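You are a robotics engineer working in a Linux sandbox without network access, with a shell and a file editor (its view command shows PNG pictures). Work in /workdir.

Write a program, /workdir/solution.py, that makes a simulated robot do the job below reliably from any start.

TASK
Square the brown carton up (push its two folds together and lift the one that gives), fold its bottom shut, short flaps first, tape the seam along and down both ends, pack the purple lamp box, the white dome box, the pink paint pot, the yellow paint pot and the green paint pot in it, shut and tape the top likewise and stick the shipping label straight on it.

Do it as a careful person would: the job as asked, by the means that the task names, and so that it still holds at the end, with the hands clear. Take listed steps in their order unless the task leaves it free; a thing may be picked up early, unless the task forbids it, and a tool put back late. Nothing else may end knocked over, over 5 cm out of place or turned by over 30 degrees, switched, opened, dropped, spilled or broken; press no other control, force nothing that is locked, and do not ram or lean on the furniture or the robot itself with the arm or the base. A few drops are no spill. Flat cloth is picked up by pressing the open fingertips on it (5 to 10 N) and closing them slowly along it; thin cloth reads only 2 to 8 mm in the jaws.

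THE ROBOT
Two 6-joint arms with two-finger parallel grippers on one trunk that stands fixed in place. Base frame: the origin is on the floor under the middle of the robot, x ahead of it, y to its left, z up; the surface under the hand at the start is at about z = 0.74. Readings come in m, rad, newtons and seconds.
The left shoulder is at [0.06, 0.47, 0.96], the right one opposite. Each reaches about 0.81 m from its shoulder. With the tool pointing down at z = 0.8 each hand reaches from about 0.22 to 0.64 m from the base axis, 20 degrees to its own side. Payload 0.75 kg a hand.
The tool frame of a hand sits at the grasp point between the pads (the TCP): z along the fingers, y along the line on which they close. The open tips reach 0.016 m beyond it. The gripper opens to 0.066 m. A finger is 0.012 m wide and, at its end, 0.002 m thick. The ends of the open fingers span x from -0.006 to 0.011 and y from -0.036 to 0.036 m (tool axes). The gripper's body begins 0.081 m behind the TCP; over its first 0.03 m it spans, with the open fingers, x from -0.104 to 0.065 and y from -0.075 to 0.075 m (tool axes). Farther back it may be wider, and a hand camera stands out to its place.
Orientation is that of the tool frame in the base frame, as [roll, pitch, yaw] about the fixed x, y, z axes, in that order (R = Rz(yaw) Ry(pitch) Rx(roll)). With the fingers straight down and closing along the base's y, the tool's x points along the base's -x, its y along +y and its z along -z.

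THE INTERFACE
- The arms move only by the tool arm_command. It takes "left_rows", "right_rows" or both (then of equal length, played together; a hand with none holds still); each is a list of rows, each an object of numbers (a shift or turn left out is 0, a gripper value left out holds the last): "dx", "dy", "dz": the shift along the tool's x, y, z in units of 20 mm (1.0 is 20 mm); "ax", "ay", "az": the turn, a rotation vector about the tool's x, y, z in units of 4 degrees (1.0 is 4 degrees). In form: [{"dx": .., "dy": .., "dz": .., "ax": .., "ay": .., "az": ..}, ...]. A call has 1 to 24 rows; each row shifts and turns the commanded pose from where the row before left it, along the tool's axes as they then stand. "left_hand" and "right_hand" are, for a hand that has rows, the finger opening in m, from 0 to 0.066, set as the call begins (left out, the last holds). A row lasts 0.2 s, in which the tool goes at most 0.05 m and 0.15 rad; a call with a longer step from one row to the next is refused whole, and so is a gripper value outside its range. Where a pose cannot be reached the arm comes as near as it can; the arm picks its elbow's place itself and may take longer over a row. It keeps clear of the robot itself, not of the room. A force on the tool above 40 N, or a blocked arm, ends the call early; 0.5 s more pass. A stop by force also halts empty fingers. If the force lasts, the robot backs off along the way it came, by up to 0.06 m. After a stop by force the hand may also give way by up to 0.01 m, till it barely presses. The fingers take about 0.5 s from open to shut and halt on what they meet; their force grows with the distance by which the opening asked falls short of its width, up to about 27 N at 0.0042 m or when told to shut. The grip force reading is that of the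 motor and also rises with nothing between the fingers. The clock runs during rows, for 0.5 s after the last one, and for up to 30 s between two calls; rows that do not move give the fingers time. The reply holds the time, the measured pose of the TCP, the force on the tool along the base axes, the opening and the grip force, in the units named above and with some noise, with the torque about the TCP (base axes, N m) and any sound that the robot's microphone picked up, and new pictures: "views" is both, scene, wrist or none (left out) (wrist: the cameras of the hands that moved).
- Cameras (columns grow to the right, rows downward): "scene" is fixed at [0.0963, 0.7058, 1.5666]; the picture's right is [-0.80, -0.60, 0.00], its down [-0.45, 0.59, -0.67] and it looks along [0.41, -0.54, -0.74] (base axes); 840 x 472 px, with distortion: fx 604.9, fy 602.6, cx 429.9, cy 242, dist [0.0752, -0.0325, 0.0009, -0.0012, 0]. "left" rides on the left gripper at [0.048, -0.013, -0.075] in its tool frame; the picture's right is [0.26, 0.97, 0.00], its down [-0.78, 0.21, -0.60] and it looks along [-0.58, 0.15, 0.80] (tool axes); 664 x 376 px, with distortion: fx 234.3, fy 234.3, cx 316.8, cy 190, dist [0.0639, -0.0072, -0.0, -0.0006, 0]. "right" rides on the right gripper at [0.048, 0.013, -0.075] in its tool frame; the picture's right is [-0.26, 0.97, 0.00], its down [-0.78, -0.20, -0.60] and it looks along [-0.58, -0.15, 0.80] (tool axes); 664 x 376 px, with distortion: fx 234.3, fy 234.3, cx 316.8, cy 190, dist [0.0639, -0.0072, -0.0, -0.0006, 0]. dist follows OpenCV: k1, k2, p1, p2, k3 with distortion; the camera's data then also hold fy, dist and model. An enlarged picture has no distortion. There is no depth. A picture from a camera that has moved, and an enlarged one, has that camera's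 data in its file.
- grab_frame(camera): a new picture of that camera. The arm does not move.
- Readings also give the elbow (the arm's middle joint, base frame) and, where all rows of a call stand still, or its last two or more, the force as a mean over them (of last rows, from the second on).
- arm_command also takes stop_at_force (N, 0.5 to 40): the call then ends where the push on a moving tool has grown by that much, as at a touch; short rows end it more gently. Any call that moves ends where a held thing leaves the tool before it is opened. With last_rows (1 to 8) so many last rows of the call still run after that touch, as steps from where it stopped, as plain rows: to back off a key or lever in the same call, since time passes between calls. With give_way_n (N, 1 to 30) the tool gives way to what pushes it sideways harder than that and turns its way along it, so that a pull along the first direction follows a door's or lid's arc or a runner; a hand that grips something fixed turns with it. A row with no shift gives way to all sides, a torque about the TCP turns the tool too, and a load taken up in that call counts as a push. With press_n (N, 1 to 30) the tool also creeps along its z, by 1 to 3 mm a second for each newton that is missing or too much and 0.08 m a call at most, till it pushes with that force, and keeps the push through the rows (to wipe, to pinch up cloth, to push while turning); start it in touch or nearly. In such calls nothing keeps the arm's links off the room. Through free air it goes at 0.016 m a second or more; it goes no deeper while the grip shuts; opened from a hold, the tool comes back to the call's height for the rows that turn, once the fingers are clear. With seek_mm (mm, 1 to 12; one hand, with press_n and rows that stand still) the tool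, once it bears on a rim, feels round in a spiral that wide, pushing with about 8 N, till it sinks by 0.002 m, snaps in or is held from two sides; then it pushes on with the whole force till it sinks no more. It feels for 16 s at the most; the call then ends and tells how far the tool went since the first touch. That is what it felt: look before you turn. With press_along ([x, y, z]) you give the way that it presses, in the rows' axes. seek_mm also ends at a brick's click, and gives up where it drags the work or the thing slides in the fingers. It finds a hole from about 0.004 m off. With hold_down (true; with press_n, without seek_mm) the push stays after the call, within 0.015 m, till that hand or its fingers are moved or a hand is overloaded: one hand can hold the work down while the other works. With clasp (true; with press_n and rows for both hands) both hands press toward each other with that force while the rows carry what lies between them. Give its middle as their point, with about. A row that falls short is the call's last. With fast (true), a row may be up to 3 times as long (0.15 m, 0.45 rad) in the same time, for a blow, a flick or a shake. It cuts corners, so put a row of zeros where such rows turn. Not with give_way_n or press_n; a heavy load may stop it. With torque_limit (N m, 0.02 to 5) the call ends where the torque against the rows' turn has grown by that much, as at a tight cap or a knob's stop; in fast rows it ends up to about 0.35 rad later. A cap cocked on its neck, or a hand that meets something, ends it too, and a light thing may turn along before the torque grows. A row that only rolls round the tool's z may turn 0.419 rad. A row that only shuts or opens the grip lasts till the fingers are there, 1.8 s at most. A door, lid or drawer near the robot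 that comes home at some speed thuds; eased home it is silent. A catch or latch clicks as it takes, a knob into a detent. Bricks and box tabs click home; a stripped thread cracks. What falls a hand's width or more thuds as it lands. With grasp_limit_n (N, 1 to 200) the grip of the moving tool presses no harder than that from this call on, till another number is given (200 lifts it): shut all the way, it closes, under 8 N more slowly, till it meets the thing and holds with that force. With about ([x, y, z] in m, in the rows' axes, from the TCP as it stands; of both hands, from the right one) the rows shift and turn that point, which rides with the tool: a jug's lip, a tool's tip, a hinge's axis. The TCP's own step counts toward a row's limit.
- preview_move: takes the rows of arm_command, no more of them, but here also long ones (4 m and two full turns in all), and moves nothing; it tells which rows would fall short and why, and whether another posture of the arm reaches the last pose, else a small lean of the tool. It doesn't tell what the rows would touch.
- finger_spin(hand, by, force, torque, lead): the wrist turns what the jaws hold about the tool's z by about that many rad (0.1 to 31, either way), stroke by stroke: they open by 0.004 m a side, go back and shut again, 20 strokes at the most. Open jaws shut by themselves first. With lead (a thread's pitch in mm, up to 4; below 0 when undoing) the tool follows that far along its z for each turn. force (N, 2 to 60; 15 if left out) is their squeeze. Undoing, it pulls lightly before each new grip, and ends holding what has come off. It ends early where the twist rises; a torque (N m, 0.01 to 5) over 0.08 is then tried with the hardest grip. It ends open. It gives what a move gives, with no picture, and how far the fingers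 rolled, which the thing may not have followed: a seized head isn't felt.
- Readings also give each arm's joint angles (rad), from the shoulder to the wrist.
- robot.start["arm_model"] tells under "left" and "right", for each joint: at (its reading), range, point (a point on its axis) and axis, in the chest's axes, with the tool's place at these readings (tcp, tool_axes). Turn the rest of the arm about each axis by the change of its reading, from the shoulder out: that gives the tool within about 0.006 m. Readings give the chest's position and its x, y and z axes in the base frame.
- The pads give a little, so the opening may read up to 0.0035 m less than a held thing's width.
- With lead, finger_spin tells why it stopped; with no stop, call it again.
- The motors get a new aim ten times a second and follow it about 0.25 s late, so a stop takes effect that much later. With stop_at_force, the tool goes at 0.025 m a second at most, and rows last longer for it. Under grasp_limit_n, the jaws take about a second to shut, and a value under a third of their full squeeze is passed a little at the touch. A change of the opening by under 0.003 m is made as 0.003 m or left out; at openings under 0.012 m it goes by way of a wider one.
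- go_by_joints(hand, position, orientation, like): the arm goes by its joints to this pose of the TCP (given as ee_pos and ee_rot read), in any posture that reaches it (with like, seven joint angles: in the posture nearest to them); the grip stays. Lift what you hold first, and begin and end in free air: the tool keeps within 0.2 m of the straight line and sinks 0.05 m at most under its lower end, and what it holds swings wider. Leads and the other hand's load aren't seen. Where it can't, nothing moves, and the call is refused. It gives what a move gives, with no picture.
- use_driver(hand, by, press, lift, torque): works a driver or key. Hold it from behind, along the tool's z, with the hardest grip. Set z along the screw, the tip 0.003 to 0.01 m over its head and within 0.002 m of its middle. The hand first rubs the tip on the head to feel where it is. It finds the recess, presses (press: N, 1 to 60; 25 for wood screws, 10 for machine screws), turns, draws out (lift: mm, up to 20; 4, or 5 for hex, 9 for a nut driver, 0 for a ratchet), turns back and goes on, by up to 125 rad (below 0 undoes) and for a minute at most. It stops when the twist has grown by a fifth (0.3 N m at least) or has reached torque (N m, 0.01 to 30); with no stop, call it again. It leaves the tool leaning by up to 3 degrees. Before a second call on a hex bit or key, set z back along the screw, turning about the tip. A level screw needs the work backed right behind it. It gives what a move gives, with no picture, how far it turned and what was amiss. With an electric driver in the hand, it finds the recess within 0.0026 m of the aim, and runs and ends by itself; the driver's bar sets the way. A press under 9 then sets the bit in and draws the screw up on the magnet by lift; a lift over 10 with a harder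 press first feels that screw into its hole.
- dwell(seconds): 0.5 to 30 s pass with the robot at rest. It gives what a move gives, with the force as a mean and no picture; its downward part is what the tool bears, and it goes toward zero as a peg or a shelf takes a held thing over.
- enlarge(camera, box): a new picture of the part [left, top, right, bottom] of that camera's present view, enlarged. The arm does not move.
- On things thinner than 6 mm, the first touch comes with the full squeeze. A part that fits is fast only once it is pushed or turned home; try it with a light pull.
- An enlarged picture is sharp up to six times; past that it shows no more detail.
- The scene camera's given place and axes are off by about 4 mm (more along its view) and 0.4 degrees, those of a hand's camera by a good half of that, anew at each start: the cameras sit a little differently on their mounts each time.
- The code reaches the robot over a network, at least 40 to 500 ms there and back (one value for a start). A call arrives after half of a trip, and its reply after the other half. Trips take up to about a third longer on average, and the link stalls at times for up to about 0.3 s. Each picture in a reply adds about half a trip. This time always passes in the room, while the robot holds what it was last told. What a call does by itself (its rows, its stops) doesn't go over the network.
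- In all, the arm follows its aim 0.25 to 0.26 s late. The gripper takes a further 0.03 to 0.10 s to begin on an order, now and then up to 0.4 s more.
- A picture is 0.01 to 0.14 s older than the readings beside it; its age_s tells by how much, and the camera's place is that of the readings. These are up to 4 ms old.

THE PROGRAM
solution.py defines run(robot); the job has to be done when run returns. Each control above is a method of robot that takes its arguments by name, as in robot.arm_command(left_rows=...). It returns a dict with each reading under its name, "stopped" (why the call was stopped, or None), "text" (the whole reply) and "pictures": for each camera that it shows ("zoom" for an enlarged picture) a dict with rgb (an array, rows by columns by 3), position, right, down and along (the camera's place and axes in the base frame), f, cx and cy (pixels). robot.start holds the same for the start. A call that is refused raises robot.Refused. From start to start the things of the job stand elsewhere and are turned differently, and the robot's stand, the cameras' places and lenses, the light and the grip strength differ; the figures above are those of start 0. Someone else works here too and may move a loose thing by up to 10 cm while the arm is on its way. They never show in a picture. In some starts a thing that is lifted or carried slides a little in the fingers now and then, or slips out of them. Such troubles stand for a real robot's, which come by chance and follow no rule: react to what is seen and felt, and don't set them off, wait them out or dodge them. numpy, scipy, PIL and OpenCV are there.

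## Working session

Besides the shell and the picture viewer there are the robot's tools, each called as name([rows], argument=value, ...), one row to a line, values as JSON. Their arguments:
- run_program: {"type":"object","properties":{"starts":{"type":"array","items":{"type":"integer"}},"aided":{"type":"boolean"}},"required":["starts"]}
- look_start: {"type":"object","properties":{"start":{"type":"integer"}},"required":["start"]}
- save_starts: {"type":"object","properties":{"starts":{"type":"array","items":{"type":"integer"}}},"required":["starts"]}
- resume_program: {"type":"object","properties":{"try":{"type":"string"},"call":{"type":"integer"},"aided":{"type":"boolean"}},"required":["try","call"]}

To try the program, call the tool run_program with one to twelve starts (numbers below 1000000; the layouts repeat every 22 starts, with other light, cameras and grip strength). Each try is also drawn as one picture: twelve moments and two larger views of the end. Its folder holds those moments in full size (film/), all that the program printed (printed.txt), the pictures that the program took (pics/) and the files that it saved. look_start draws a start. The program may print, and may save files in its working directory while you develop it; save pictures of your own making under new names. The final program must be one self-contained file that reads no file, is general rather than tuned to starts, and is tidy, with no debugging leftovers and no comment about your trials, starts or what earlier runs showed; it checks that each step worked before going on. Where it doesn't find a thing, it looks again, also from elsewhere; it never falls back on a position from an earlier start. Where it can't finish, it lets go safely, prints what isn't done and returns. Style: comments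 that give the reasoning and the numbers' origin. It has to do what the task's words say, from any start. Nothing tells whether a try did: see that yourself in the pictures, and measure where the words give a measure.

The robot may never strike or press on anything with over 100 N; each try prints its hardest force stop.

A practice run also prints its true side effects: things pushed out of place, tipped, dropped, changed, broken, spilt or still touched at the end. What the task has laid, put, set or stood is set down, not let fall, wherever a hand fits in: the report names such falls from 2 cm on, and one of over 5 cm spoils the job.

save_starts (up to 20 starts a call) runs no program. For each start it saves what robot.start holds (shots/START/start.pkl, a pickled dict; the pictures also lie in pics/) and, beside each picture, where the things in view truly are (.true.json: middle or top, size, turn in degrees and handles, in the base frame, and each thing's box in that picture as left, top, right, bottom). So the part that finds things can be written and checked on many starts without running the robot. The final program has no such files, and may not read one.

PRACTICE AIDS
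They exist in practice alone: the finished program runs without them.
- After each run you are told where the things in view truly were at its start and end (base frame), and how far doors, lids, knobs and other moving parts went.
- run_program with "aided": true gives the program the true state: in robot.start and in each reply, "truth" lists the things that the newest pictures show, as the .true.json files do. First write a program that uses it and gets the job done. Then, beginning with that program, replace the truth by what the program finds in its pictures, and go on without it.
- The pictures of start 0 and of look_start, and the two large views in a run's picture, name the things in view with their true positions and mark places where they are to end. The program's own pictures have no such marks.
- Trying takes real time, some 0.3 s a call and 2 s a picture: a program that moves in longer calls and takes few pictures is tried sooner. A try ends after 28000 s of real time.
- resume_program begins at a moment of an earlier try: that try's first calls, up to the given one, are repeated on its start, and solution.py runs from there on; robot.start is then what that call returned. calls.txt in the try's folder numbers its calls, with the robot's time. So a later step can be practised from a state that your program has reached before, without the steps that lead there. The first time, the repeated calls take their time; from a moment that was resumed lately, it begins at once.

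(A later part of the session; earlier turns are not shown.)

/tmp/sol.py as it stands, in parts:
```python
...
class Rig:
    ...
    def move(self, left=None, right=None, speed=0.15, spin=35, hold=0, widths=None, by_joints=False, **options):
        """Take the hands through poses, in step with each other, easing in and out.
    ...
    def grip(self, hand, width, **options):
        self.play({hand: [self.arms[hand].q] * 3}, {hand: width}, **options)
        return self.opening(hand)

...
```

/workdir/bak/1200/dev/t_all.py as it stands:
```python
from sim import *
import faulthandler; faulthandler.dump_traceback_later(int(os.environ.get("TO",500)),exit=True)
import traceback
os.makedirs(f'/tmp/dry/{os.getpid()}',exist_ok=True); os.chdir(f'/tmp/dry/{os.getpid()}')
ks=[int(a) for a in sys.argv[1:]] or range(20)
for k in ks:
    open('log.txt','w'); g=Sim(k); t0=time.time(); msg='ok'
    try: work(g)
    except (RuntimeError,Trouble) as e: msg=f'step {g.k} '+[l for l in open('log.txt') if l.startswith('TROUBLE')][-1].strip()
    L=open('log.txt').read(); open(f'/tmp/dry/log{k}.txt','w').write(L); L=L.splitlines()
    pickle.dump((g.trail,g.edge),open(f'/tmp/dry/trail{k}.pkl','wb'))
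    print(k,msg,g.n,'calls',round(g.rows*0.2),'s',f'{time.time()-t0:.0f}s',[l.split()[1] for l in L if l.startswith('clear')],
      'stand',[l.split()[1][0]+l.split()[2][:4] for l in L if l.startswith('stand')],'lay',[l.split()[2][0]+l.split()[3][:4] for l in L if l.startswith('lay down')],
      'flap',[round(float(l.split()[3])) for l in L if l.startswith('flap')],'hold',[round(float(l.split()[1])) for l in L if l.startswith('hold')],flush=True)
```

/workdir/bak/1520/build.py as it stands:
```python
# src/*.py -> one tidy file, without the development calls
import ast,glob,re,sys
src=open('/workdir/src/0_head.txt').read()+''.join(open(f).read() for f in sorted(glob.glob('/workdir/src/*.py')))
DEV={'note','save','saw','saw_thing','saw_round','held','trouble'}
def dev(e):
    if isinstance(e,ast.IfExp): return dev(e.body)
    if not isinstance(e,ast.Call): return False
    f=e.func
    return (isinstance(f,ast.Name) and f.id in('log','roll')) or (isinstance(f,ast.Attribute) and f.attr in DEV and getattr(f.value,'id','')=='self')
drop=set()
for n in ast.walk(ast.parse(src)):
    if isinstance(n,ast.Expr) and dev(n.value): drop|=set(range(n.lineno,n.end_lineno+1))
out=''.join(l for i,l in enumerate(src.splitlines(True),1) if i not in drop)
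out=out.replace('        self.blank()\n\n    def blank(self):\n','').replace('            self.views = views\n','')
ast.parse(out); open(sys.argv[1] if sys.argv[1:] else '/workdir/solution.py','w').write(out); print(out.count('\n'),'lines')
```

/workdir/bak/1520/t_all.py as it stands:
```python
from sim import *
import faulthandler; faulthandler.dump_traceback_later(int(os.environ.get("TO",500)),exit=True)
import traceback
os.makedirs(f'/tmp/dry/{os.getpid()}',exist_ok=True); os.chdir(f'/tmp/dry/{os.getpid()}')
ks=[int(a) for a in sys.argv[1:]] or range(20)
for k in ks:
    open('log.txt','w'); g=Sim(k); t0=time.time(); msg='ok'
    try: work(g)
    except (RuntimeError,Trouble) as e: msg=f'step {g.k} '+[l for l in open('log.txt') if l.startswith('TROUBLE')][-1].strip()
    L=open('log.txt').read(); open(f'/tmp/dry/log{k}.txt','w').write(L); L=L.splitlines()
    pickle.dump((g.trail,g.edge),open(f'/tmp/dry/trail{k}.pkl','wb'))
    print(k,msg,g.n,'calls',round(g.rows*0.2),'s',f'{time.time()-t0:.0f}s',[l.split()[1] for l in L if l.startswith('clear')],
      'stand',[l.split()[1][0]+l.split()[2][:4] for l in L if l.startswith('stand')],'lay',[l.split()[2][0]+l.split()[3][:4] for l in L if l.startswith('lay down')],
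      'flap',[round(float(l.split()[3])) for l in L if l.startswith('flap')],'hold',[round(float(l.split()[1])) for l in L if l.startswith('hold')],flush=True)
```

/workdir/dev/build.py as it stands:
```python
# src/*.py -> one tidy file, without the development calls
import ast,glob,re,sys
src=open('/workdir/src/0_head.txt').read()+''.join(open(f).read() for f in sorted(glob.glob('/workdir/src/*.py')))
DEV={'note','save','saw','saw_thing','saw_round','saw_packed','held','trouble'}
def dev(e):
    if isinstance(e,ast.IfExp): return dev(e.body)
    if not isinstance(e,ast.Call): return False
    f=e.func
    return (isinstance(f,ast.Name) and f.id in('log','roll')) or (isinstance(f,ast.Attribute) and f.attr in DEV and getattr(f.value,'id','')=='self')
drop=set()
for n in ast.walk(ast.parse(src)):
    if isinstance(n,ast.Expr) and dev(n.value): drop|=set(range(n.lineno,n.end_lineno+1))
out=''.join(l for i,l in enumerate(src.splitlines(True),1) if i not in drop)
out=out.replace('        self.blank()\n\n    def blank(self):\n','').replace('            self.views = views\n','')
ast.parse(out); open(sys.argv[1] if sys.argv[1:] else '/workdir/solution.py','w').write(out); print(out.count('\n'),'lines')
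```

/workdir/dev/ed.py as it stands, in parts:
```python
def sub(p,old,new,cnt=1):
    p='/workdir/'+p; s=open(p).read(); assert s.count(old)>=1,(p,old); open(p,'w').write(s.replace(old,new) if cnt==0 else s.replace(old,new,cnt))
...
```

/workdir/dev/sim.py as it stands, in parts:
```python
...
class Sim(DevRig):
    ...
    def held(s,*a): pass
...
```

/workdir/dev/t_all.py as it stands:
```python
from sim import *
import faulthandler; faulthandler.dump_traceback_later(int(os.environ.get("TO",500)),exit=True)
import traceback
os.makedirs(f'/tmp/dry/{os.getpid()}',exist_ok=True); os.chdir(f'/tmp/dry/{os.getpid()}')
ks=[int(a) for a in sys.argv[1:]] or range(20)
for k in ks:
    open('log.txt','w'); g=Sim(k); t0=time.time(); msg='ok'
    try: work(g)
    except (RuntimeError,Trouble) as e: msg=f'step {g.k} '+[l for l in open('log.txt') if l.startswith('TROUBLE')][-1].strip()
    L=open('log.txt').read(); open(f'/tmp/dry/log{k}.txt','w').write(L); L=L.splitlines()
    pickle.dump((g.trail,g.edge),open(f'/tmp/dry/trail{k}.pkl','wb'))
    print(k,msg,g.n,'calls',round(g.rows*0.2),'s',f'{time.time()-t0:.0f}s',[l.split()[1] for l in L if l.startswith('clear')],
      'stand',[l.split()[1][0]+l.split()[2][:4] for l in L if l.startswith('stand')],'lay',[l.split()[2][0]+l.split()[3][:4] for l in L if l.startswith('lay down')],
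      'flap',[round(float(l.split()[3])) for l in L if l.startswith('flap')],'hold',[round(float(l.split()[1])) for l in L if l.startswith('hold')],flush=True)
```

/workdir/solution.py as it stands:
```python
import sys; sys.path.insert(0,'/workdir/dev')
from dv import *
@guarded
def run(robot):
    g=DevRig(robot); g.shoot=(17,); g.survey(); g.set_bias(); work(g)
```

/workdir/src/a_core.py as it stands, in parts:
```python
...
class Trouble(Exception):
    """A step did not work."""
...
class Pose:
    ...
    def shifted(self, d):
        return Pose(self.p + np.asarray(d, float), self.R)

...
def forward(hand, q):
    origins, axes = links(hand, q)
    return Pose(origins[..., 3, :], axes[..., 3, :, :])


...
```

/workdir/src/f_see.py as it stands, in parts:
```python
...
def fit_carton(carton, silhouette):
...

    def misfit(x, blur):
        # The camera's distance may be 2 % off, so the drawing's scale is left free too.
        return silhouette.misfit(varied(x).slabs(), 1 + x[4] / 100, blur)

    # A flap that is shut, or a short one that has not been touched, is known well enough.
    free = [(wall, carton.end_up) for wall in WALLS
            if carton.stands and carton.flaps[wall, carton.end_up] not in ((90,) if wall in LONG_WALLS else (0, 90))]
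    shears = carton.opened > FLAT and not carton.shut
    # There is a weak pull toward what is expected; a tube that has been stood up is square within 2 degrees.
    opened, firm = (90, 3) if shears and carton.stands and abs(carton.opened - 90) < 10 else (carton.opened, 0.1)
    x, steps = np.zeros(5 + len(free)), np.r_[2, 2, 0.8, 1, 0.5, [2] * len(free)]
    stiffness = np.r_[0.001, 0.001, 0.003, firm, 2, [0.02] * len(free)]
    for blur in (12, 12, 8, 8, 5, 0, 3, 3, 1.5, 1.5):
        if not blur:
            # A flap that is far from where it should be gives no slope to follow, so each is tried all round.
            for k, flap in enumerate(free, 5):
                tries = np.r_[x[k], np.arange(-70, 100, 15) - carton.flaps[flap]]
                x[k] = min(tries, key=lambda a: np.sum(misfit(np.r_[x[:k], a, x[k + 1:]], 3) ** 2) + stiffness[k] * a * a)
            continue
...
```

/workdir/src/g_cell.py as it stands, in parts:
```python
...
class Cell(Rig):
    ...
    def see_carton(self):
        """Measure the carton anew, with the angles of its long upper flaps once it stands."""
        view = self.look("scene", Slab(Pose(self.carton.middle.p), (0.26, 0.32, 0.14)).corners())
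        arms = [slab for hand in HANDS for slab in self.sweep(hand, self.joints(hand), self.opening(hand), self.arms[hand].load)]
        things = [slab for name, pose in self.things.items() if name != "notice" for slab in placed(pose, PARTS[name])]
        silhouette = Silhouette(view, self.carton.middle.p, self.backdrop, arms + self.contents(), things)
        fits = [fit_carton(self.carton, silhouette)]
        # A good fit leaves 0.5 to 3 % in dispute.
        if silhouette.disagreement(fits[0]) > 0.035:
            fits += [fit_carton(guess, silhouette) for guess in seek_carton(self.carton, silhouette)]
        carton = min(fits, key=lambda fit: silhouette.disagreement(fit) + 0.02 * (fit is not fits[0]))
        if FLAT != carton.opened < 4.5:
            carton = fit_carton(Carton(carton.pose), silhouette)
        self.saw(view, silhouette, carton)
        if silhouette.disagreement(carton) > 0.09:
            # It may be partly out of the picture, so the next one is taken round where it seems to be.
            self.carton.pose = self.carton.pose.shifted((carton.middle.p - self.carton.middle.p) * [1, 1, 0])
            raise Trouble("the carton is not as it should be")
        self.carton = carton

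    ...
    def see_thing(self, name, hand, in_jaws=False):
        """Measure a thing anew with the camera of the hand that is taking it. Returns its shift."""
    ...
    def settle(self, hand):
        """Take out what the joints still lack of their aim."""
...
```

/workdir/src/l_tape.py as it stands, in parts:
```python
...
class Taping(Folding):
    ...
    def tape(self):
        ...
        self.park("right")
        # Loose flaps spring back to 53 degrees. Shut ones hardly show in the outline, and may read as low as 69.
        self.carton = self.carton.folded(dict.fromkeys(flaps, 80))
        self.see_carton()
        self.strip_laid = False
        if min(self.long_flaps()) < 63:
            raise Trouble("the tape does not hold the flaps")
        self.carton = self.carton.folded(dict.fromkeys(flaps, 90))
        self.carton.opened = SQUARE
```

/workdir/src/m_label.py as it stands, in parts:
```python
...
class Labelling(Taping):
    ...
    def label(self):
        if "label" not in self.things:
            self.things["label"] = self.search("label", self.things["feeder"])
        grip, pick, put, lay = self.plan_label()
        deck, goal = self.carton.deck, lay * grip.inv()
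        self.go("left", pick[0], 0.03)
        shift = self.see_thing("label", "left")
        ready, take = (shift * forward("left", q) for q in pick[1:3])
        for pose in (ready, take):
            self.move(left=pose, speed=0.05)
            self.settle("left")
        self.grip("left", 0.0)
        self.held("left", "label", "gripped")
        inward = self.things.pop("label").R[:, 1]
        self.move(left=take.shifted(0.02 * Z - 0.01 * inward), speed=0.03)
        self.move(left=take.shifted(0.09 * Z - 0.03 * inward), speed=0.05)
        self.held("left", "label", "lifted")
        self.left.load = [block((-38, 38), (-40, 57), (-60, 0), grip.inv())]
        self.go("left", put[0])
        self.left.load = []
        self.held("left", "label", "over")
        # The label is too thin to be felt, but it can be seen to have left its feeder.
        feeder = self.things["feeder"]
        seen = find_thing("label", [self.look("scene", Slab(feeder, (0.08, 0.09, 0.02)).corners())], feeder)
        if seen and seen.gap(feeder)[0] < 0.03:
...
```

View /workdir/v/m1.png

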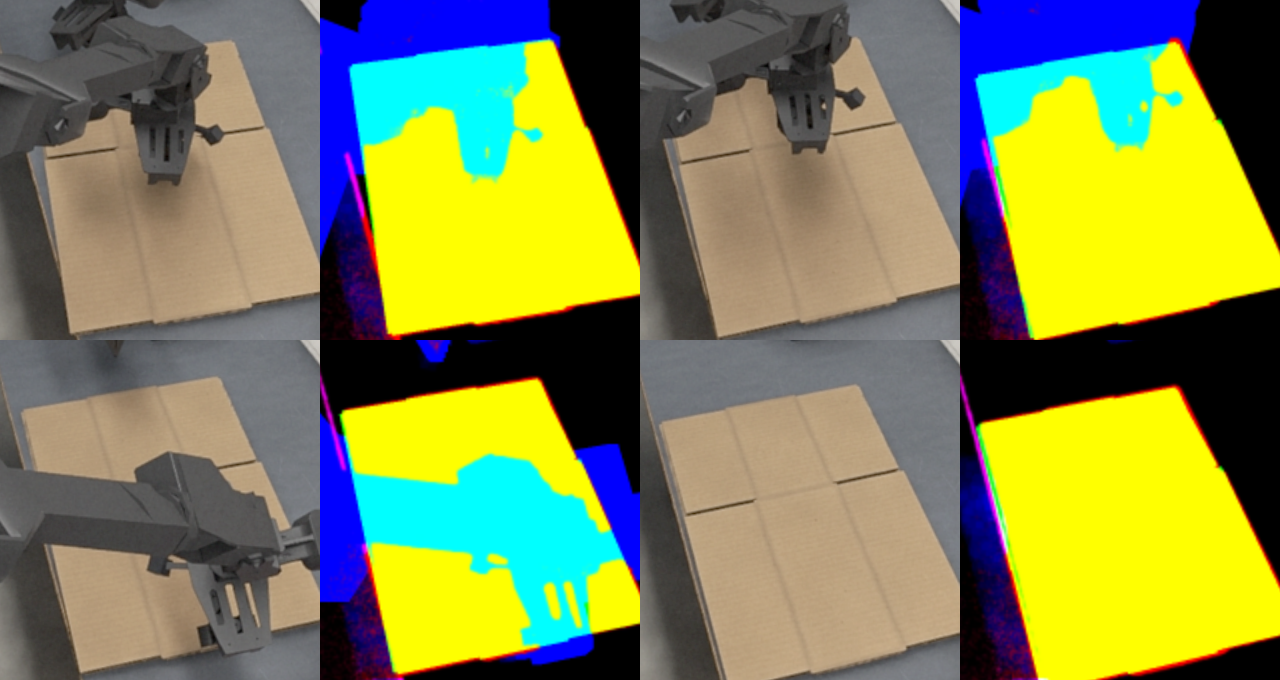

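```bash
cd /workdir/dev; cat > /tmp/e1.py <<'EOF'
from ed import *
sub('src/f_see.py','''    shears = carton.opened > FLAT and not carton.shut
    # There is a weak pull toward what is expected; a tube that has been stood up is square within 2 degrees.
    opened, firm = (90, 3) if shears and carton.stands and abs(carton.opened - 90) < 10 else (carton.opened, 0.1)
''','''    shears = carton.opened > FLAT
    # There is a weak pull toward what is expected; a tube that is taped or has been stood up is square within 2 degrees.
    opened, firm = (89.5, 2.5) if carton.shut or (carton.stands and abs(carton.opened - 90) < 10) else (carton.opened, 0.1)
''')
sub('src/l_tape.py','''        self.carton.opened = SQUARE
''','')
sub('src/g_cell.py','''        if FLAT != carton.opened < 4.5:
''','''        if FLAT != carton.opened < (15 if self.carton.opened == FLAT else 4.5):
''')
sub('src/m_label.py','''        shift = self.see_thing("label", "left")
        ready, take = (shift * forward("left", q) for q in pick[1:3])
        for pose in (ready, take):
            self.move(left=pose, speed=0.05)
            self.settle("left")
        self.grip("left", 0.0)
        self.held("left", "label", "gripped")
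        inward = self.things.pop("label").R[:, 1]
''','''        known = self.things["label"]
        shift = self.see_thing("label", "left")
        # The camera sees it at a grazing angle from here, so most of a shift along it is an error of height.
        inward = known.R[:, 1]
        shift = shift.shifted(-0.7 * inward * (inward @ (shift(known.p) - known.p)))
        ready, take = (shift * forward("left", q) for q in pick[1:3])
        self.move(left=ready, speed=0.05)
        self.settle("left")
        for back in (0, 0.005, 0.01):
            self.move(left=take.shifted(-back * inward), speed=0.05, widths={"left": 0.03})
            self.settle("left")
            # With the label alone they shut to 3 mm or less; with the feeder's lip as well, to about 6 mm.
            if self.grip("left", 0.0) < 0.0045:
                break
            self.grip("left", 0.03)
        else:
            raise Trouble("the fingers catch on the label's feeder")
        self.held("left", "label", "gripped")
        del self.things["label"]
''')
sub('src/m_label.py','''        self.move(left=take.shifted(0.02 * Z - 0.01 * inward), speed=0.03)
        self.move(left=take.shifted(0.09 * Z - 0.03 * inward), speed=0.05)
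''','''        self.move(left=self.left.aim.shifted(0.02 * Z - 0.01 * inward), speed=0.03)
        self.move(left=take.shifted(0.09 * Z - 0.03 * inward), speed=0.05)
''')
sub('src/m_label.py',''', speed=0.05, widths={"left": 0.03})''',''', speed=0.05)''')
sub('src/m_label.py','''With the label alone they shut''','''On the label alone the fingers shut''')
EOF
PYTHONPATH=. python /tmp/e1.py; sed -n 28,60p ../src/m_label.py; grep -n "def shifted" -A4 ../src/a_core.py; cat sim.py | head -80
```

```text
        if not found:
            raise NoRoom("the label cannot be reached")
        return min(found, key=lambda f: f[0])[1:]

    def label(self):
        if "label" not in self.things:
            self.things["label"] = self.search("label", self.things["feeder"])
        grip, pick, put, lay = self.plan_label()
        deck, goal = self.carton.deck, lay * grip.inv()
        self.go("left", pick[0], 0.03)
        known = self.things["label"]
        shift = self.see_thing("label", "left")
        # The camera sees it at a grazing angle from here, so most of a shift along it is an error of height.
        inward = known.R[:, 1]
        shift = shift.shifted(-0.7 * inward * (inward @ (shift(known.p) - known.p)))
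        ready, take = (shift * forward("left", q) for q in pick[1:3])
        self.move(left=ready, speed=0.05)
        self.settle("left")
        for back in (0, 0.005, 0.01):
            self.move(left=take.shifted(-back * inward), speed=0.05)
            self.settle("left")
            # On the label alone the fingers shut to 3 mm or less; with the feeder's lip as well, to about 6 mm.
            if self.grip("left", 0.0) < 0.0045:
                break
            self.grip("left", 0.03)
        else:
            raise Trouble("the fingers catch on the label's feeder")
        self.held("left", "label", "gripped")
        del self.things["label"]
        self.move(left=self.left.aim.shifted(0.02 * Z - 0.01 * inward), speed=0.03)
        self.move(left=take.shifted(0.09 * Z - 0.03 * inward), speed=0.05)
        self.held("left", "label", "lifted")
        self.left.load = [block((-38, 38), (-40, 57), (-60, 0), grip.inv())]
116:    def shifted(self, d):
117-        return Pose(self.p + np.asarray(d, float), self.R)
118-
119-    def turned(self, axis, degrees, about=None):
120-        Q = turn(axis, degrees)
# the job with no robot: arms go where they are told, things are where they are believed
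import sys,os; sys.path.insert(0,'/workdir/dev'); os.makedirs('/tmp/dry',exist_ok=True); os.chdir('/tmp/dry')
import dv
from dv import *
LAY=pickle.load(open('/workdir/st/layouts.pkl','rb'))
class Sim(DevRig):
    def __init__(s,k):
        L=LAY[k]; s.T={}; s.heard=''; s.n=0; s.rows=0; s.trail=[]; s.halt=True; s.arms={h:Arm(h) for h in HANDS}; s.left,s.right=s.arms['left'],s.arms['right']
        s.scene=View({**L['eye'],'rgb':np.zeros((472,840,3),np.uint8)}); s.scene_fix=Pose(); s.blank(); s.reply={'clock':0}
        s.rests={h:s.resting(h) for h in HANDS}
        for h,a in s.arms.items(): a.q=s.rests[h]; a.sent=a.aim; a.width=OPEN
        s.call('x'); s.things={n:Pose(*p) for n,p in L['things'].items()}; s.carton=flat_carton(*L['flat']); s.bound_table()
    def call(s,name,**a):
        for h in HANDS:
            s.reply[h+'_joint angles']=np.insert(s.arms[h].q,2,0); s.reply[h+'_width']=s.arms[h].width; s.reply[h+'_force']=0
        s.rows+=len(a.get('left_rows',a.get('right_rows',[]))); s.n+=1; s.reply.update(stopped=None,text=''); s.heard+='rip'+(' snap' if getattr(s,'stop',None) and s.stop[3]<0 and s.stop[2]<-50 else ''); return s.reply
    def note(s,*a): pass
    def save(s,*a): pass
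    def see_carton(s,*a,**k): pass
    def held(s,*a): pass
    def has(s,*a): return True
    def pinches(s,*a): pass
    def see_gun(s,*a,**k): pass
    def pry(s): return getattr(s,'PRY',25) if s.stop[0]>0.125 and s.levered<0 and (s.stop[3] or s.stop[2]<-43 and s.stop[1]<-0.02) else 0
    def feel_table(s,*a): return dict.fromkeys(HANDS,0.0)
    def look_round(s): [s.park(h) for h in HANDS]
    def bear(s,*a,**k): return (Squaring.bear(s,*a,**k),0.41-0.01*(a[0][-1][0]==21))[1]
    def play(s,tracks,*a,**k):
        for h,t in tracks.items(): s.trail+=[(getattr(s,'k',0),h,q,s.arms[h].width,s.arms[h].load) for q in t[::2]]
        return Rig.play(s,tracks,*a,**k)
    def at(s,hand): return forward(hand,getattr(s,'rest_on',{}).get(hand,s.joints(hand)))
    def see_thing(s,*a,**k): return Pose()
    def look(s,*a,**k): pass
dv.likeness=lambda *a:None
dv.contrast=lambda v,i,o,poses,w:1-np.linalg.norm(poses.p-poses.p.mean(0),axis=1)
dv.snap=dv.roll=lambda *a,**k:None
dv.find_thing=lambda n,v,last=None:last if n=="label" and last.p[2]>0.83 else None
Arm.pressing=lambda s,q,*a:q
def plot(g,extra=(),txt=''):
    im=np.full((300,520,3),255,np.uint8); P=lambda p:(int((0.7-p[1])*370),int((0.9-p[0])*370))
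    for x in np.arange(0.2,0.81,0.1): cv2.line(im,P((x,-0.7)),P((x,0.7)),(225,225,225),1)
    for y in np.arange(-0.6,0.61,0.1): cv2.line(im,P((0.1,y)),P((0.9,y)),(225,225,225) if abs(y)>.01 else (150,150,150),1)
    cv2.line(im,P((g.edge,-0.7)),P((g.edge,0.7)),(255,150,150),1)
    def draw(slabs,col):
        for b in slabs: cv2.polylines(im,[cv2.convexHull(np.array([P(c) for c in b.corners()]))],True,col,1)
    for slabs,col in extra: draw(slabs,col)
    C={'pink':(255,100,160),'yellow':(220,190,0),'green':(0,150,0),'lamp':(130,0,200),'dome':(0,150,200),'gun':(255,0,0)}
    for n,p in g.things.items(): draw(placed(p,PARTS[n]),C.get(n,(0,0,0)))
    draw(g.carton.slabs(),(170,120,60)); cv2.putText(im,txt,(5,20),0,0.55,(0,0,0),1); cv2.rectangle(im,(0,0),(519,299),(0,0,0)); return im
def from_state(path):
    open('log.txt','w'); g=Sim(3); st=pickle.load(open(path if path[0]=='/' else '/workdir/runs/'+path,'rb')); rep=g.reply; g.__dict__.update(st); g.reply=rep; SHOULDER.update(st['shoulder']); g.T={}; g.halt=True; g.call('x'); return g
def tail(*keys): print(''.join(l[:200].rstrip()+'\n' for l in open('log.txt') if l.strip().startswith(keys)),end='')
```

```bash
cd /workdir/dev; (TO=550 python t_all.py 3 5 8 > /tmp/a1.txt 2>&1 &) ; TO=550 python t_all.py 9 10 14 > /tmp/a2.txt 2>&1; sleep 5; cat /tmp/a1.txt /tmp/a2.txt | cut -c1-250; cd ..; python dev/build.py; python dev/lint.py
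```

```text
3 ok 393 calls 732 s 147s ['lamp', 'green', 'pink'] stand ['l5.69', 'l0.33'] lay ['l2.45'] flap [8, 7, 1, 0, 5, 7, 1, 2, 1, 3] hold [0, 1, 0, 0, 0, 1, 0, 0, 0]
5 ok 386 calls 753 s 147s ['green'] stand ['l6.37', 'l0.39'] lay ['l2.48'] flap [8, 7, 1, 1, 5, 6, 1, 2, 1, 2] hold [0, 1, 0, 1, 0, 1, 0, 0, 0]
9 ok 393 calls 760 s 143s ['lamp', 'pink'] stand ['l6.40', 'l0.41'] lay ['l2.63'] flap [8, 7, 1, 1, 5, 6, 1, 2, 1, 2] hold [0, 1, 0, 0, 0, 1, 0, 0, 0]
10 ok 368 calls 723 s 119s [] stand ['l6.78', 'l0.38'] lay ['l2.48'] flap [8, 8, 2, 0, 5, 7, 1, 2, 1, 3] hold [0, 1, 0, 0, 0, 1, 0, 0, 0]
14 ok 382 calls 713 s 114s ['lamp', 'yellow'] stand ['l6.54', 'l0.30'] lay ['l2.44'] flap [8, 7, 1, 0, 5, 7, 1, 2, 1, 2] hold [0, 1, 0, 0, 0, 1, 0, 0, 0]
2660 lines
unused globals {'run'}
attrs never read set()
methods never used set()
self attrs undefined set()
longest line 148
```

```bash
cd /workdir; mkdir -p bak/2215; cp -r src bak/2215/; cp solution.py bak/2215/; cat /tmp/a1.txt | cut -c1-200; head -30 solution.py
```

```text
3 ok 393 calls 732 s 147s ['lamp', 'green', 'pink'] stand ['l5.69', 'l0.33'] lay ['l2.45'] flap [8, 7, 1, 0, 5, 7, 1, 2, 1, 3] hold [0, 1, 0, 0, 0, 1, 0, 0, 0]
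5 ok 386 calls 753 s 147s ['green'] stand ['l6.37', 'l0.39'] lay ['l2.48'] flap [8, 7, 1, 1, 5, 6, 1, 2, 1, 2] hold [0, 1, 0, 1, 0, 1, 0, 0, 0]
"""Make up a carton, pack it, tape it and label it, with two soft arms and three cameras.

The arms' readings are off by degrees, so the arms and the cameras are first calibrated on the flat
carton. Every step then begins with a fresh look at the table, plans its motions on a model of boxes,
and checks by sight, touch or sound that it worked. A step that did not is let go of and begun again.
"""
from contextlib import suppress

import cv2
import numpy as np
from scipy.ndimage import gaussian_filter, map_coordinates
from scipy.optimize import least_squares
from scipy.spatial.distance import cdist
from scipy.spatial.transform import Rotation

X, Y, Z = np.eye(3)
TABLE = 0.74                      # height of the table top, from the job's description
HANDS = ("left", "right")
OTHER = {"left": "right", "right": "left"}


class Trouble(Exception):
    """A step did not work."""


class NoRoom(Trouble):
    """No way was found that keeps clear of everything."""


class NoWay(Trouble):
```

run_program(starts=[59,60,61,62,70,71,72,74,75,76,77,80])

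```text
start 59: the program ran to its end; ended at 1775 s after 697 calls; force stops 0; side effects: none; picture: runs/101_start59/film.png
truly, at the start (base frame, m): brown carton middle [0.523, -0.007, 0.742], turned -90.0 degrees; purple lamp box middle [0.33, -0.253, 0.756], turned 129.0 degrees; brown carton inside top [0.479, -0.007, 0.828], turned -90.0 degrees; white dome box middle [0.437, -0.534, 0.76], turned 147.0 degrees; pink paint pot middle [0.336, 0.166, 0.76], turned 17.0 degrees; yellow paint pot middle [0.334, 0.072, 0.76], turned -81.0 degrees; green paint pot middle [0.543, 0.453, 0.76], turned -154.0 degrees; shipping label middle [0.434, 0.295, 0.815], turned -64.0 degrees; label feeder middle [0.457, 0.306, 0.777], turned -64.0 degrees; brown carton back bottom flap middle [0.431, -0.178, 0.752], turned to 0.0 degrees (shut 90.0, open 0.0); brown carton front bottom flap middle [0.429, -0.008, 0.742], turned to 0.0 degrees (shut 90.0, open 0.0); brown carton left bottom flap middle [0.433, 0.027, 0.749], turned to 0.0 degrees (shut 90.0, open 0.0); brown carton back wall middle [0.525, -0.177, 0.752], turned to 178.0 degrees (shut 90.0, open 0.0); brown carton left wall middle [0.523, 0.028, 0.749], turned to 2.0 degrees (shut 90.0, open 0.0); brown carton left top flap middle [0.613, 0.029, 0.749], turned to 0.0 degrees (shut 90.0, open 0.0); brown carton back top flap middle [0.618, -0.176, 0.752], turned to 0.0 degrees (shut 90.0, open 0.0)
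truly, at the end (base frame, m): brown carton middle [0.449, 0.059, 0.792], turned -42.0 degrees; white dome box middle [0.421, 0.047, 0.765], turned 137.0 degrees; shipping label middle [0.358, -0.036, 0.845], turned -132.0 degrees; red tape gun middle [0.631, -0.354, 0.769], turned -8.0 degrees; brown carton right top flap middle [0.45, -0.06, 0.834], turned to 96.2 degrees (shut 90.0, open 0.0); brown carton back top flap middle [0.364, -0.04, 0.843], turned to 90.4 degrees (shut 90.0, open 0.0)
truly, parts that move: brown carton back bottom flap turns from 90 (shut) to 0 (open) degrees: 0 at the start, -2.4 to 90.4 on the way, 90 at the end; brown carton front bottom flap turns from 90 (shut) to 0 (open) degrees: 0 at the start, 0 to 90.4 on the way, 90 at the end; brown carton left bottom flap turns from 90 (shut) to 0 (open) degrees: 0 at the start, 0 to 153.2 on the way, 89.7 at the end; brown carton back wall turns from 90 (shut) to 0 (open) degrees: 178 at the start, 45 to 178 on the way, 91 at the end; brown carton left wall turns from 90 (shut) to 0 (open) degrees: 2 at the start, 2 to 135 on the way, 89 at the end; brown carton left top flap turns from 90 (shut) to 0 (open) degrees: 0 at the start, 0 to 156.5 on the way, 95.5 at the end; brown carton back top flap turns from 90 (shut) to 0 (open) degrees: 0 at the start, -72.1 to 90.6 on the way, 90.4 at the end; brown carton right bottom flap turns from 90 (shut) to 0 (open) degrees: -0 at the start, -0 to 151.9 on the way, 89.7 at the end
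The carton is packed, taped and labelled.

start 60: the program ran to its end; ended at 492 s after 185 calls; force stops 1, the hardest at 40 N; side effects: none; picture: runs/101_start60/film.png
truly, at the start (base frame, m): brown carton middle [0.4, 0.094, 0.742], turned -82.0 degrees; purple lamp box middle [0.35, -0.272, 0.756], turned -84.0 degrees; brown carton inside top [0.356, 0.088, 0.828], turned -82.0 degrees; white dome box middle [0.366, -0.396, 0.76], turned 116.0 degrees; pink paint pot middle [0.57, 0.545, 0.76], turned -175.0 degrees; yellow paint pot middle [0.428, 0.547, 0.76], turned -60.0 degrees; green paint pot middle [0.374, 0.341, 0.76], turned -52.0 degrees; shipping label middle [0.553, 0.357, 0.815], turned -89.0 degrees; brown carton left wall middle [0.395, 0.129, 0.749], turned to 2.0 degrees (shut 90.0, open 0.0); brown carton left bottom flap middle [0.306, 0.116, 0.749], turned to 0.0 degrees (shut 90.0, open 0.0); brown carton back bottom flap middle [0.331, -0.087, 0.752], turned to 0.0 degrees (shut 90.0, open 0.0); brown carton left top flap middle [0.484, 0.142, 0.749], turned to 0.0 degrees (shut 90.0, open 0.0); label feeder middle [0.579, 0.358, 0.777], turned -89.0 degrees; brown carton front bottom flap middle [0.307, 0.081, 0.742], turned to 0.0 degrees (shut 90.0, open 0.0); brown carton back wall middle [0.424, -0.074, 0.752], turned to 178.0 degrees (shut 90.0, open 0.0); brown carton front top flap middle [0.493, 0.107, 0.742], turned to 0.0 degrees (shut 90.0, open 0.0)
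truly, at the end (base frame, m): brown carton middle [0.362, -0.127, 0.876], turned -39.0 degrees; purple lamp box middle [0.338, -0.278, 0.756], turned 0.0 degrees; white dome box middle [0.366, -0.396, 0.76], turned 116.0 degrees; pink paint pot middle [0.57, 0.545, 0.76], turned -175.0 degrees; yellow paint pot middle [0.428, 0.547, 0.76], turned -60.0 degrees; green paint pot middle [0.374, 0.341, 0.76], turned -52.0 degrees; shipping label middle [0.553, 0.357, 0.815], turned -89.0 degrees; brown carton front bottom flap middle [0.362, -0.127, 0.97], turned to -0.0 degrees (shut 90.0, open 0.0); brown carton right bottom flap middle [0.477, -0.109, 0.921], turned to 92.7 degrees (shut 90.0, open 0.0); brown carton right wall middle [0.511, -0.135, 0.876], turned to 90.4 degrees (shut 90.0, open 0.0); label feeder middle [0.579, 0.358, 0.777], turned -89.0 degrees; brown carton front top flap middle [0.362, -0.127, 0.783], turned to -0.2 degrees (shut 90.0, open 0.0); brown carton back bottom flap middle [0.47, 0.009, 0.97], turned to -0.4 degrees (shut 90.0, open 0.0); brown carton left bottom flap middle [0.349, -0.006, 0.946], turned to 58.1 degrees (shut 90.0, open 0.0); brown carton right top flap middle [0.511, -0.135, 0.787], turned to 0.0 degrees (shut 90.0, open 0.0); red tape gun middle [0.577, -0.239, 0.769], turned 17.0 degrees
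truly, parts that move: brown carton left wall turns from 90 (shut) to 0 (open) degrees: 2 at the start, 2 to 135 on the way, 90.4 at the end; brown carton left bottom flap turns from 90 (shut) to 0 (open) degrees: 0 at the start, 0 to 98.6 on the way, 58.1 at the end; brown carton back bottom flap turns from 90 (shut) to 0 (open) degrees: 0 at the start, -5.9 to 1 on the way, -0.4 at the end; brown carton left top flap turns from 90 (shut) to 0 (open) degrees: 0 at the start, 0 to 0 on the way, -0 at the end; brown carton front bottom flap turns from 90 (shut) to 0 (open) degrees: 0 at the start, 0 to 0.1 on the way, -0 at the end; brown carton back wall turns from 90 (shut) to 0 (open) degrees: 178 at the start, 45 to 178 on the way, 89.6 at the end; brown carton front top flap turns from 90 (shut) to 0 (open) degrees: 0 at the start, -0.2 to 1.3 on the way, -0.2 at the end; brown carton back top flap turns from 90 (shut) to 0 (open) degrees: 0 at the start, -0.6 to 0 on the way, -0.6 at the end
Trouble: the carton is not as it should be.
Trouble: the carton was moved.
Trouble: the carton was moved.
Trouble: the carton was moved.
Trouble: the carton was moved.
Trouble: a move was stopped (stopped in row 5 (left hand): the force on the tool passed its limit at 40 N (the readings are from after the stop); the commanded pose is now the measured one).
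Trouble: a flap does not give.
Stopped, as the step failed each time. Not done: fold the short bottom flaps, fold the long bottom flaps, tape the bottom, lay it on its side, stand it upright, spread its long flaps, pack the lamp box, pack the dome box, pack the pink pot, pack the yellow pot, pack the green pot, move the goods clear of the flaps, fold the short top flaps, fold the long top flaps, tape the top, stick the label on.

start 61: the program ran to its end; ended at 1450 s after 579 calls; force stops 0; side effects: none; picture: runs/101_start61/film.png
truly, at the start (base frame, m): brown carton middle [0.439, 0.075, 0.742], turned -111.0 degrees; purple lamp box middle [0.327, -0.261, 0.756], turned -96.0 degrees; brown carton inside top [0.397, 0.09, 0.828], turned -111.0 degrees; white dome box middle [0.372, -0.457, 0.76], turned 96.0 degrees; pink paint pot middle [0.449, 0.556, 0.76], turned -124.0 degrees; yellow paint pot middle [0.342, 0.406, 0.76], turned -32.0 degrees; green paint pot middle [0.36, 0.492, 0.76], turned 174.0 degrees; shipping label middle [0.597, 0.32, 0.815], turned -71.0 degrees; brown carton left bottom flap middle [0.367, 0.139, 0.749], turned to 0.0 degrees (shut 90.0, open 0.0); brown carton left wall middle [0.452, 0.107, 0.749], turned to 2.0 degrees (shut 90.0, open 0.0); label feeder middle [0.621, 0.329, 0.777], turned -71.0 degrees; brown carton front bottom flap middle [0.351, 0.108, 0.742], turned to 0.0 degrees (shut 90.0, open 0.0); brown carton back bottom flap middle [0.291, -0.051, 0.752], turned to 0.0 degrees (shut 90.0, open 0.0); brown carton right bottom flap middle [0.283, -0.085, 0.745], turned to -0.0 degrees (shut 90.0, open 0.0); brown carton back wall middle [0.379, -0.084, 0.752], turned to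 178.0 degrees (shut 90.0, open 0.0); brown carton left top flap middle [0.536, 0.076, 0.749], turned to 0.0 degrees (shut 90.0, open 0.0)
truly, at the end (base frame, m): brown carton middle [0.445, 0.049, 0.792], turned -43.0 degrees; white dome box middle [0.413, 0.041, 0.766], turned 47.0 degrees; shipping label middle [0.357, -0.045, 0.845], turned -132.0 degrees; red tape gun middle [0.546, -0.318, 0.769], turned 7.0 degrees
truly, parts that move: brown carton left bottom flap turns from 90 (shut) to 0 (open) degrees: 0 at the start, 0 to 153.9 on the way, 89.7 at the end; brown carton left wall turns from 90 (shut) to 0 (open) degrees: 2 at the start, 2 to 135 on the way, 90.9 at the end; brown carton front bottom flap turns from 90 (shut) to 0 (open) degrees: 0 at the start, 0 to 90.4 on the way, 90 at the end; brown carton back bottom flap turns from 90 (shut) to 0 (open) degrees: 0 at the start, -2.4 to 90.4 on the way, 90 at the end; brown carton right bottom flap turns from 90 (shut) to 0 (open) degrees: -0 at the start, -0 to 151.9 on the way, 89.7 at the end; brown carton back wall turns from 90 (shut) to 0 (open) degrees: 178 at the start, 45 to 178 on the way, 89.1 at the end; brown carton left top flap turns from 90 (shut) to 0 (open) degrees: 0 at the start, 0 to 155.7 on the way, 95.1 at the end; brown carton front top flap turns from 90 (shut) to 0 (open) degrees: 0 at the start, -72.6 to 90.5 on the way, 90.4 at the end
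The carton is packed, taped and labelled.

start 62: the program ran to its end; ended at 1401 s after 600 calls; force stops 0; side effects: none; picture: runs/101_start62/film.png
truly, at the start (base frame, m): brown carton middle [0.48, 0.085, 0.742], turned -90.0 degrees; purple lamp box middle [0.353, -0.523, 0.756], turned -151.0 degrees; brown carton inside top [0.435, 0.085, 0.828], turned -90.0 degrees; white dome box middle [0.455, -0.469, 0.76], turned 180.0 degrees; pink paint pot middle [0.386, 0.47, 0.76], turned -117.0 degrees; yellow paint pot middle [0.399, 0.282, 0.76], turned -148.0 degrees; green paint pot middle [0.432, 0.381, 0.76], turned 167.0 degrees; shipping label middle [0.555, 0.34, 0.815], turned -90.0 degrees; label feeder middle [0.581, 0.34, 0.777], turned -90.0 degrees; brown carton left bottom flap middle [0.39, 0.12, 0.749], turned to 0.0 degrees (shut 90.0, open 0.0); brown carton left wall middle [0.48, 0.12, 0.749], turned to 2.0 degrees (shut 90.0, open 0.0); brown carton back bottom flap middle [0.386, -0.085, 0.752], turned to 0.0 degrees (shut 90.0, open 0.0); brown carton front bottom flap middle [0.386, 0.085, 0.742], turned to 0.0 degrees (shut 90.0, open 0.0); brown carton right bottom flap middle [0.39, -0.12, 0.745], turned to -0.0 degrees (shut 90.0, open 0.0); brown carton left top flap middle [0.57, 0.12, 0.749], turned to 0.0 degrees (shut 90.0, open 0.0); brown carton back wall middle [0.48, -0.085, 0.752], turned to 178.0 degrees (shut 90.0, open 0.0)
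truly, at the end (base frame, m): brown carton middle [0.454, 0.051, 0.792], turned -43.0 degrees; shipping label middle [0.36, -0.041, 0.845], turned -133.0 degrees; label feeder middle [0.581, 0.34, 0.777], turned -90.0 degrees
truly, parts that move: brown carton left bottom flap turns from 90 (shut) to 0 (open) degrees: 0 at the start, 0 to 153.3 on the way, 89.7 at the end; brown carton left wall turns from 90 (shut) to 0 (open) degrees: 2 at the start, 2 to 135 on the way, 89.8 at the end; brown carton back bottom flap turns from 90 (shut) to 0 (open) degrees: 0 at the start, -2.4 to 90.5 on the way, 90 at the end; brown carton front bottom flap turns from 90 (shut) to 0 (open) degrees: 0 at the start, 0 to 90.5 on the way, 90 at the end; brown carton right bottom flap turns from 90 (shut) to 0 (open) degrees: -0 at the start, -0 to 151.9 on the way, 89.7 at the end; brown carton left top flap turns from 90 (shut) to 0 (open) degrees: 0 at the start, 0 to 156.2 on the way, 95.3 at the end; brown carton back wall turns from 90 (shut) to 0 (open) degrees: 178 at the start, 45 to 178 on the way, 90.2 at the end; brown carton front top flap turns from 90 (shut) to 0 (open) degrees: 0 at the start, -74 to 90.5 on the way, 90.5 at the end
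Trouble: a move was stopped (stopped in row 3 (left hand): the held thing left the tool; the commanded pose is now the measured one).
The carton is packed, taped and labelled.

start 70: the program ran to its end; ended at 1422 s after 600 calls; force stops 0; side effects: none; picture: runs/101_start70/film.png
truly, at the start (base frame, m): brown carton middle [0.457, -0.002, 0.742], turned -104.0 degrees; purple lamp box middle [0.35, -0.338, 0.756], turned 105.0 degrees; brown carton inside top [0.413, 0.009, 0.828], turned -104.0 degrees; white dome box middle [0.393, -0.492, 0.76], turned 2.0 degrees; pink paint pot middle [0.398, 0.329, 0.76], turned 32.0 degrees; yellow paint pot middle [0.552, 0.426, 0.76], turned 156.0 degrees; green paint pot middle [0.443, 0.518, 0.76], turned -97.0 degrees; shipping label middle [0.521, 0.289, 0.815], turned -88.0 degrees; brown carton back bottom flap middle [0.326, -0.145, 0.752], turned to 0.0 degrees (shut 90.0, open 0.0); label feeder middle [0.547, 0.29, 0.777], turned -88.0 degrees; brown carton right bottom flap middle [0.321, -0.18, 0.745], turned to -0.0 degrees (shut 90.0, open 0.0); brown carton front bottom flap middle [0.366, 0.02, 0.742], turned to 0.0 degrees (shut 90.0, open 0.0); brown carton back wall middle [0.417, -0.167, 0.752], turned to 178.0 degrees (shut 90.0, open 0.0); brown carton left bottom flap middle [0.378, 0.054, 0.749], turned to 0.0 degrees (shut 90.0, open 0.0); brown carton right wall middle [0.409, -0.201, 0.745], turned to 2.0 degrees (shut 90.0, open 0.0); brown carton left wall middle [0.465, 0.033, 0.749], turned to 2.0 degrees (shut 90.0, open 0.0)
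truly, at the end (base frame, m): brown carton middle [0.461, 0.061, 0.792], turned -44.0 degrees; shipping label middle [0.366, -0.021, 0.845], turned -134.0 degrees; label feeder middle [0.547, 0.29, 0.777], turned -88.0 degrees; brown carton left top flap middle [0.345, 0.052, 0.835], turned to 95.5 degrees (shut 90.0, open 0.0)
truly, parts that move: brown carton back bottom flap turns from 90 (shut) to 0 (open) degrees: 0 at the start, -2.4 to 90.4 on the way, 90 at the end; brown carton right bottom flap turns from 90 (shut) to 0 (open) degrees: -0 at the start, -0 to 152.4 on the way, 89.7 at the end; brown carton front bottom flap turns from 90 (shut) to 0 (open) degrees: 0 at the start, 0 to 90.5 on the way, 90 at the end; brown carton back wall turns from 90 (shut) to 0 (open) degrees: 178 at the start, 45 to 178 on the way, 90.6 at the end; brown carton left bottom flap turns from 90 (shut) to 0 (open) degrees: 0 at the start, 0 to 153.1 on the way, 89.7 at the end; brown carton right wall turns from 90 (shut) to 0 (open) degrees: 2 at the start, 2 to 135 on the way, 89.4 at the end; brown carton left wall turns from 90 (shut) to 0 (open) degrees: 2 at the start, 2 to 135 on the way, 89.4 at the end; brown carton left top flap turns from 90 (shut) to 0 (open) degrees: 0 at the start, 0 to 156.6 on the way, 95.5 at the end
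Trouble: the lamp was moved.
Trouble: the label was moved.
The carton is packed, taped and labelled.

start 71: the program ran to its end; ended at 1445 s after 569 calls; force stops 0; side effects: none; picture: runs/101_start71/film.png
truly, at the start (base frame, m): brown carton middle [0.436, 0.017, 0.742], turned -106.0 degrees; purple lamp box middle [0.29, -0.362, 0.756], turned -103.0 degrees; brown carton inside top [0.393, 0.029, 0.828], turned -106.0 degrees; white dome box middle [0.388, -0.519, 0.76], turned 52.0 degrees; pink paint pot middle [0.373, 0.33, 0.76], turned -133.0 degrees; yellow paint pot middle [0.458, 0.497, 0.76], turned 144.0 degrees; green paint pot middle [0.288, 0.194, 0.76], turned 130.0 degrees; shipping label middle [0.497, 0.279, 0.815], turned -93.0 degrees; label feeder middle [0.523, 0.278, 0.777], turned -93.0 degrees; brown carton left bottom flap middle [0.359, 0.075, 0.749], turned to 0.0 degrees (shut 90.0, open 0.0); brown carton back bottom flap middle [0.299, -0.121, 0.752], turned to 0.0 degrees (shut 90.0, open 0.0); brown carton front bottom flap middle [0.346, 0.043, 0.742], turned to 0.0 degrees (shut 90.0, open 0.0); brown carton left wall middle [0.445, 0.051, 0.749], turned to 2.0 degrees (shut 90.0, open 0.0); brown carton right bottom flap middle [0.293, -0.155, 0.745], turned to -0.0 degrees (shut 90.0, open 0.0); brown carton back wall middle [0.389, -0.146, 0.752], turned to 178.0 degrees (shut 90.0, open 0.0); brown carton right wall middle [0.379, -0.18, 0.745], turned to 2.0 degrees (shut 90.0, open 0.0)
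truly, at the end (base frame, m): brown carton middle [0.451, 0.061, 0.792], turned -44.0 degrees; shipping label middle [0.356, -0.026, 0.845], turned -134.0 degrees; label feeder middle [0.523, 0.278, 0.777], turned -93.0 degrees; brown carton left top flap middle [0.332, 0.053, 0.835], turned to 95.2 degrees (shut 90.0, open 0.0); brown carton left wall middle [0.302, 0.083, 0.792], turned to 91.3 degrees (shut 90.0, open 0.0)
truly, parts that move: brown carton left bottom flap turns from 90 (shut) to 0 (open) degrees: 0 at the start, 0 to 153.4 on the way, 89.7 at the end; brown carton back bottom flap turns from 90 (shut) to 0 (open) degrees: 0 at the start, -2.5 to 90.4 on the way, 90 at the end; brown carton front bottom flap turns from 90 (shut) to 0 (open) degrees: 0 at the start, 0 to 90.4 on the way, 90 at the end; brown carton left wall turns from 90 (shut) to 0 (open) degrees: 2 at the start, 2 to 94 on the way, 91.3 at the end; brown carton right bottom flap turns from 90 (shut) to 0 (open) degrees: -0 at the start, -0 to 152.6 on the way, 89.7 at the end; brown carton back wall turns from 90 (shut) to 0 (open) degrees: 178 at the start, 45 to 178 on the way, 88.7 at the end; brown carton right wall turns from 90 (shut) to 0 (open) degrees: 2 at the start, 2 to 135 on the way, 91.3 at the end; brown carton right top flap turns from 90 (shut) to 0 (open) degrees: -0 at the start, -0 to 158.2 on the way, 96.3 at the end
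The carton is packed, taped and labelled.

start 72: the program ran to its end; ended at 1544 s after 628 calls; force stops 0; side effects: none; picture: runs/101_start72/film.png
truly, at the start (base frame, m): brown carton middle [0.46, -0.01, 0.742], turned -93.0 degrees; purple lamp box middle [0.386, -0.452, 0.756], turned -90.0 degrees; brown carton inside top [0.415, -0.007, 0.828], turned -93.0 degrees; white dome box middle [0.57, -0.622, 0.76], turned 157.0 degrees; pink paint pot middle [0.463, 0.227, 0.76], turned 1.0 degrees; yellow paint pot middle [0.401, 0.325, 0.76], turned -61.0 degrees; green paint pot middle [0.514, 0.345, 0.76], turned -67.0 degrees; shipping label middle [0.626, 0.251, 0.815], turned -74.0 degrees; brown carton back bottom flap middle [0.357, -0.175, 0.752], turned to 0.0 degrees (shut 90.0, open 0.0); brown carton front bottom flap middle [0.366, -0.005, 0.742], turned to 0.0 degrees (shut 90.0, open 0.0); brown carton back wall middle [0.451, -0.179, 0.752], turned to 178.0 degrees (shut 90.0, open 0.0); brown carton left bottom flap middle [0.372, 0.03, 0.749], turned to 0.0 degrees (shut 90.0, open 0.0); brown carton left wall middle [0.461, 0.025, 0.749], turned to 2.0 degrees (shut 90.0, open 0.0); brown carton back top flap middle [0.545, -0.184, 0.752], turned to 0.0 degrees (shut 90.0, open 0.0); brown carton front top flap middle [0.553, -0.015, 0.742], turned to 0.0 degrees (shut 90.0, open 0.0); brown carton left top flap middle [0.551, 0.021, 0.749], turned to 0.0 degrees (shut 90.0, open 0.0)
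truly, at the end (base frame, m): brown carton middle [0.476, 0.059, 0.792], turned -43.0 degrees; shipping label middle [0.388, -0.034, 0.845], turned -132.0 degrees; red tape gun middle [0.594, -0.457, 0.769], turned 5.0 degrees; brown carton back top flap middle [0.392, -0.041, 0.843], turned to 90.2 degrees (shut 90.0, open 0.0); brown carton right top flap middle [0.477, -0.062, 0.835], turned to 95.5 degrees (shut 90.0, open 0.0); brown carton back wall middle [0.363, -0.073, 0.792], turned to 92.2 degrees (shut 90.0, open 0.0)
truly, parts that move: brown carton back bottom flap turns from 90 (shut) to 0 (open) degrees: 0 at the start, -2.4 to 90.4 on the way, 90 at the end; brown carton front bottom flap turns from 90 (shut) to 0 (open) degrees: 0 at the start, 0 to 90.4 on the way, 90 at the end; brown carton back wall turns from 90 (shut) to 0 (open) degrees: 178 at the start, 45 to 178 on the way, 92.2 at the end; brown carton left bottom flap turns from 90 (shut) to 0 (open) degrees: 0 at the start, 0 to 153.5 on the way, 89.7 at the end; brown carton left wall turns from 90 (shut) to 0 (open) degrees: 2 at the start, 2 to 135 on the way, 87.8 at the end; brown carton back top flap turns from 90 (shut) to 0 (open) degrees: 0 at the start, -70.3 to 90.4 on the way, 90.2 at the end; brown carton front top flap turns from 90 (shut) to 0 (open) degrees: 0 at the start, -74.3 to 90.4 on the way, 90.3 at the end; brown carton left top flap turns from 90 (shut) to 0 (open) degrees: 0 at the start, 0 to 157.3 on the way, 95.9 at the end
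Trouble: the lamp is not in the right hand as it should be.
The carton is packed, taped and labelled.

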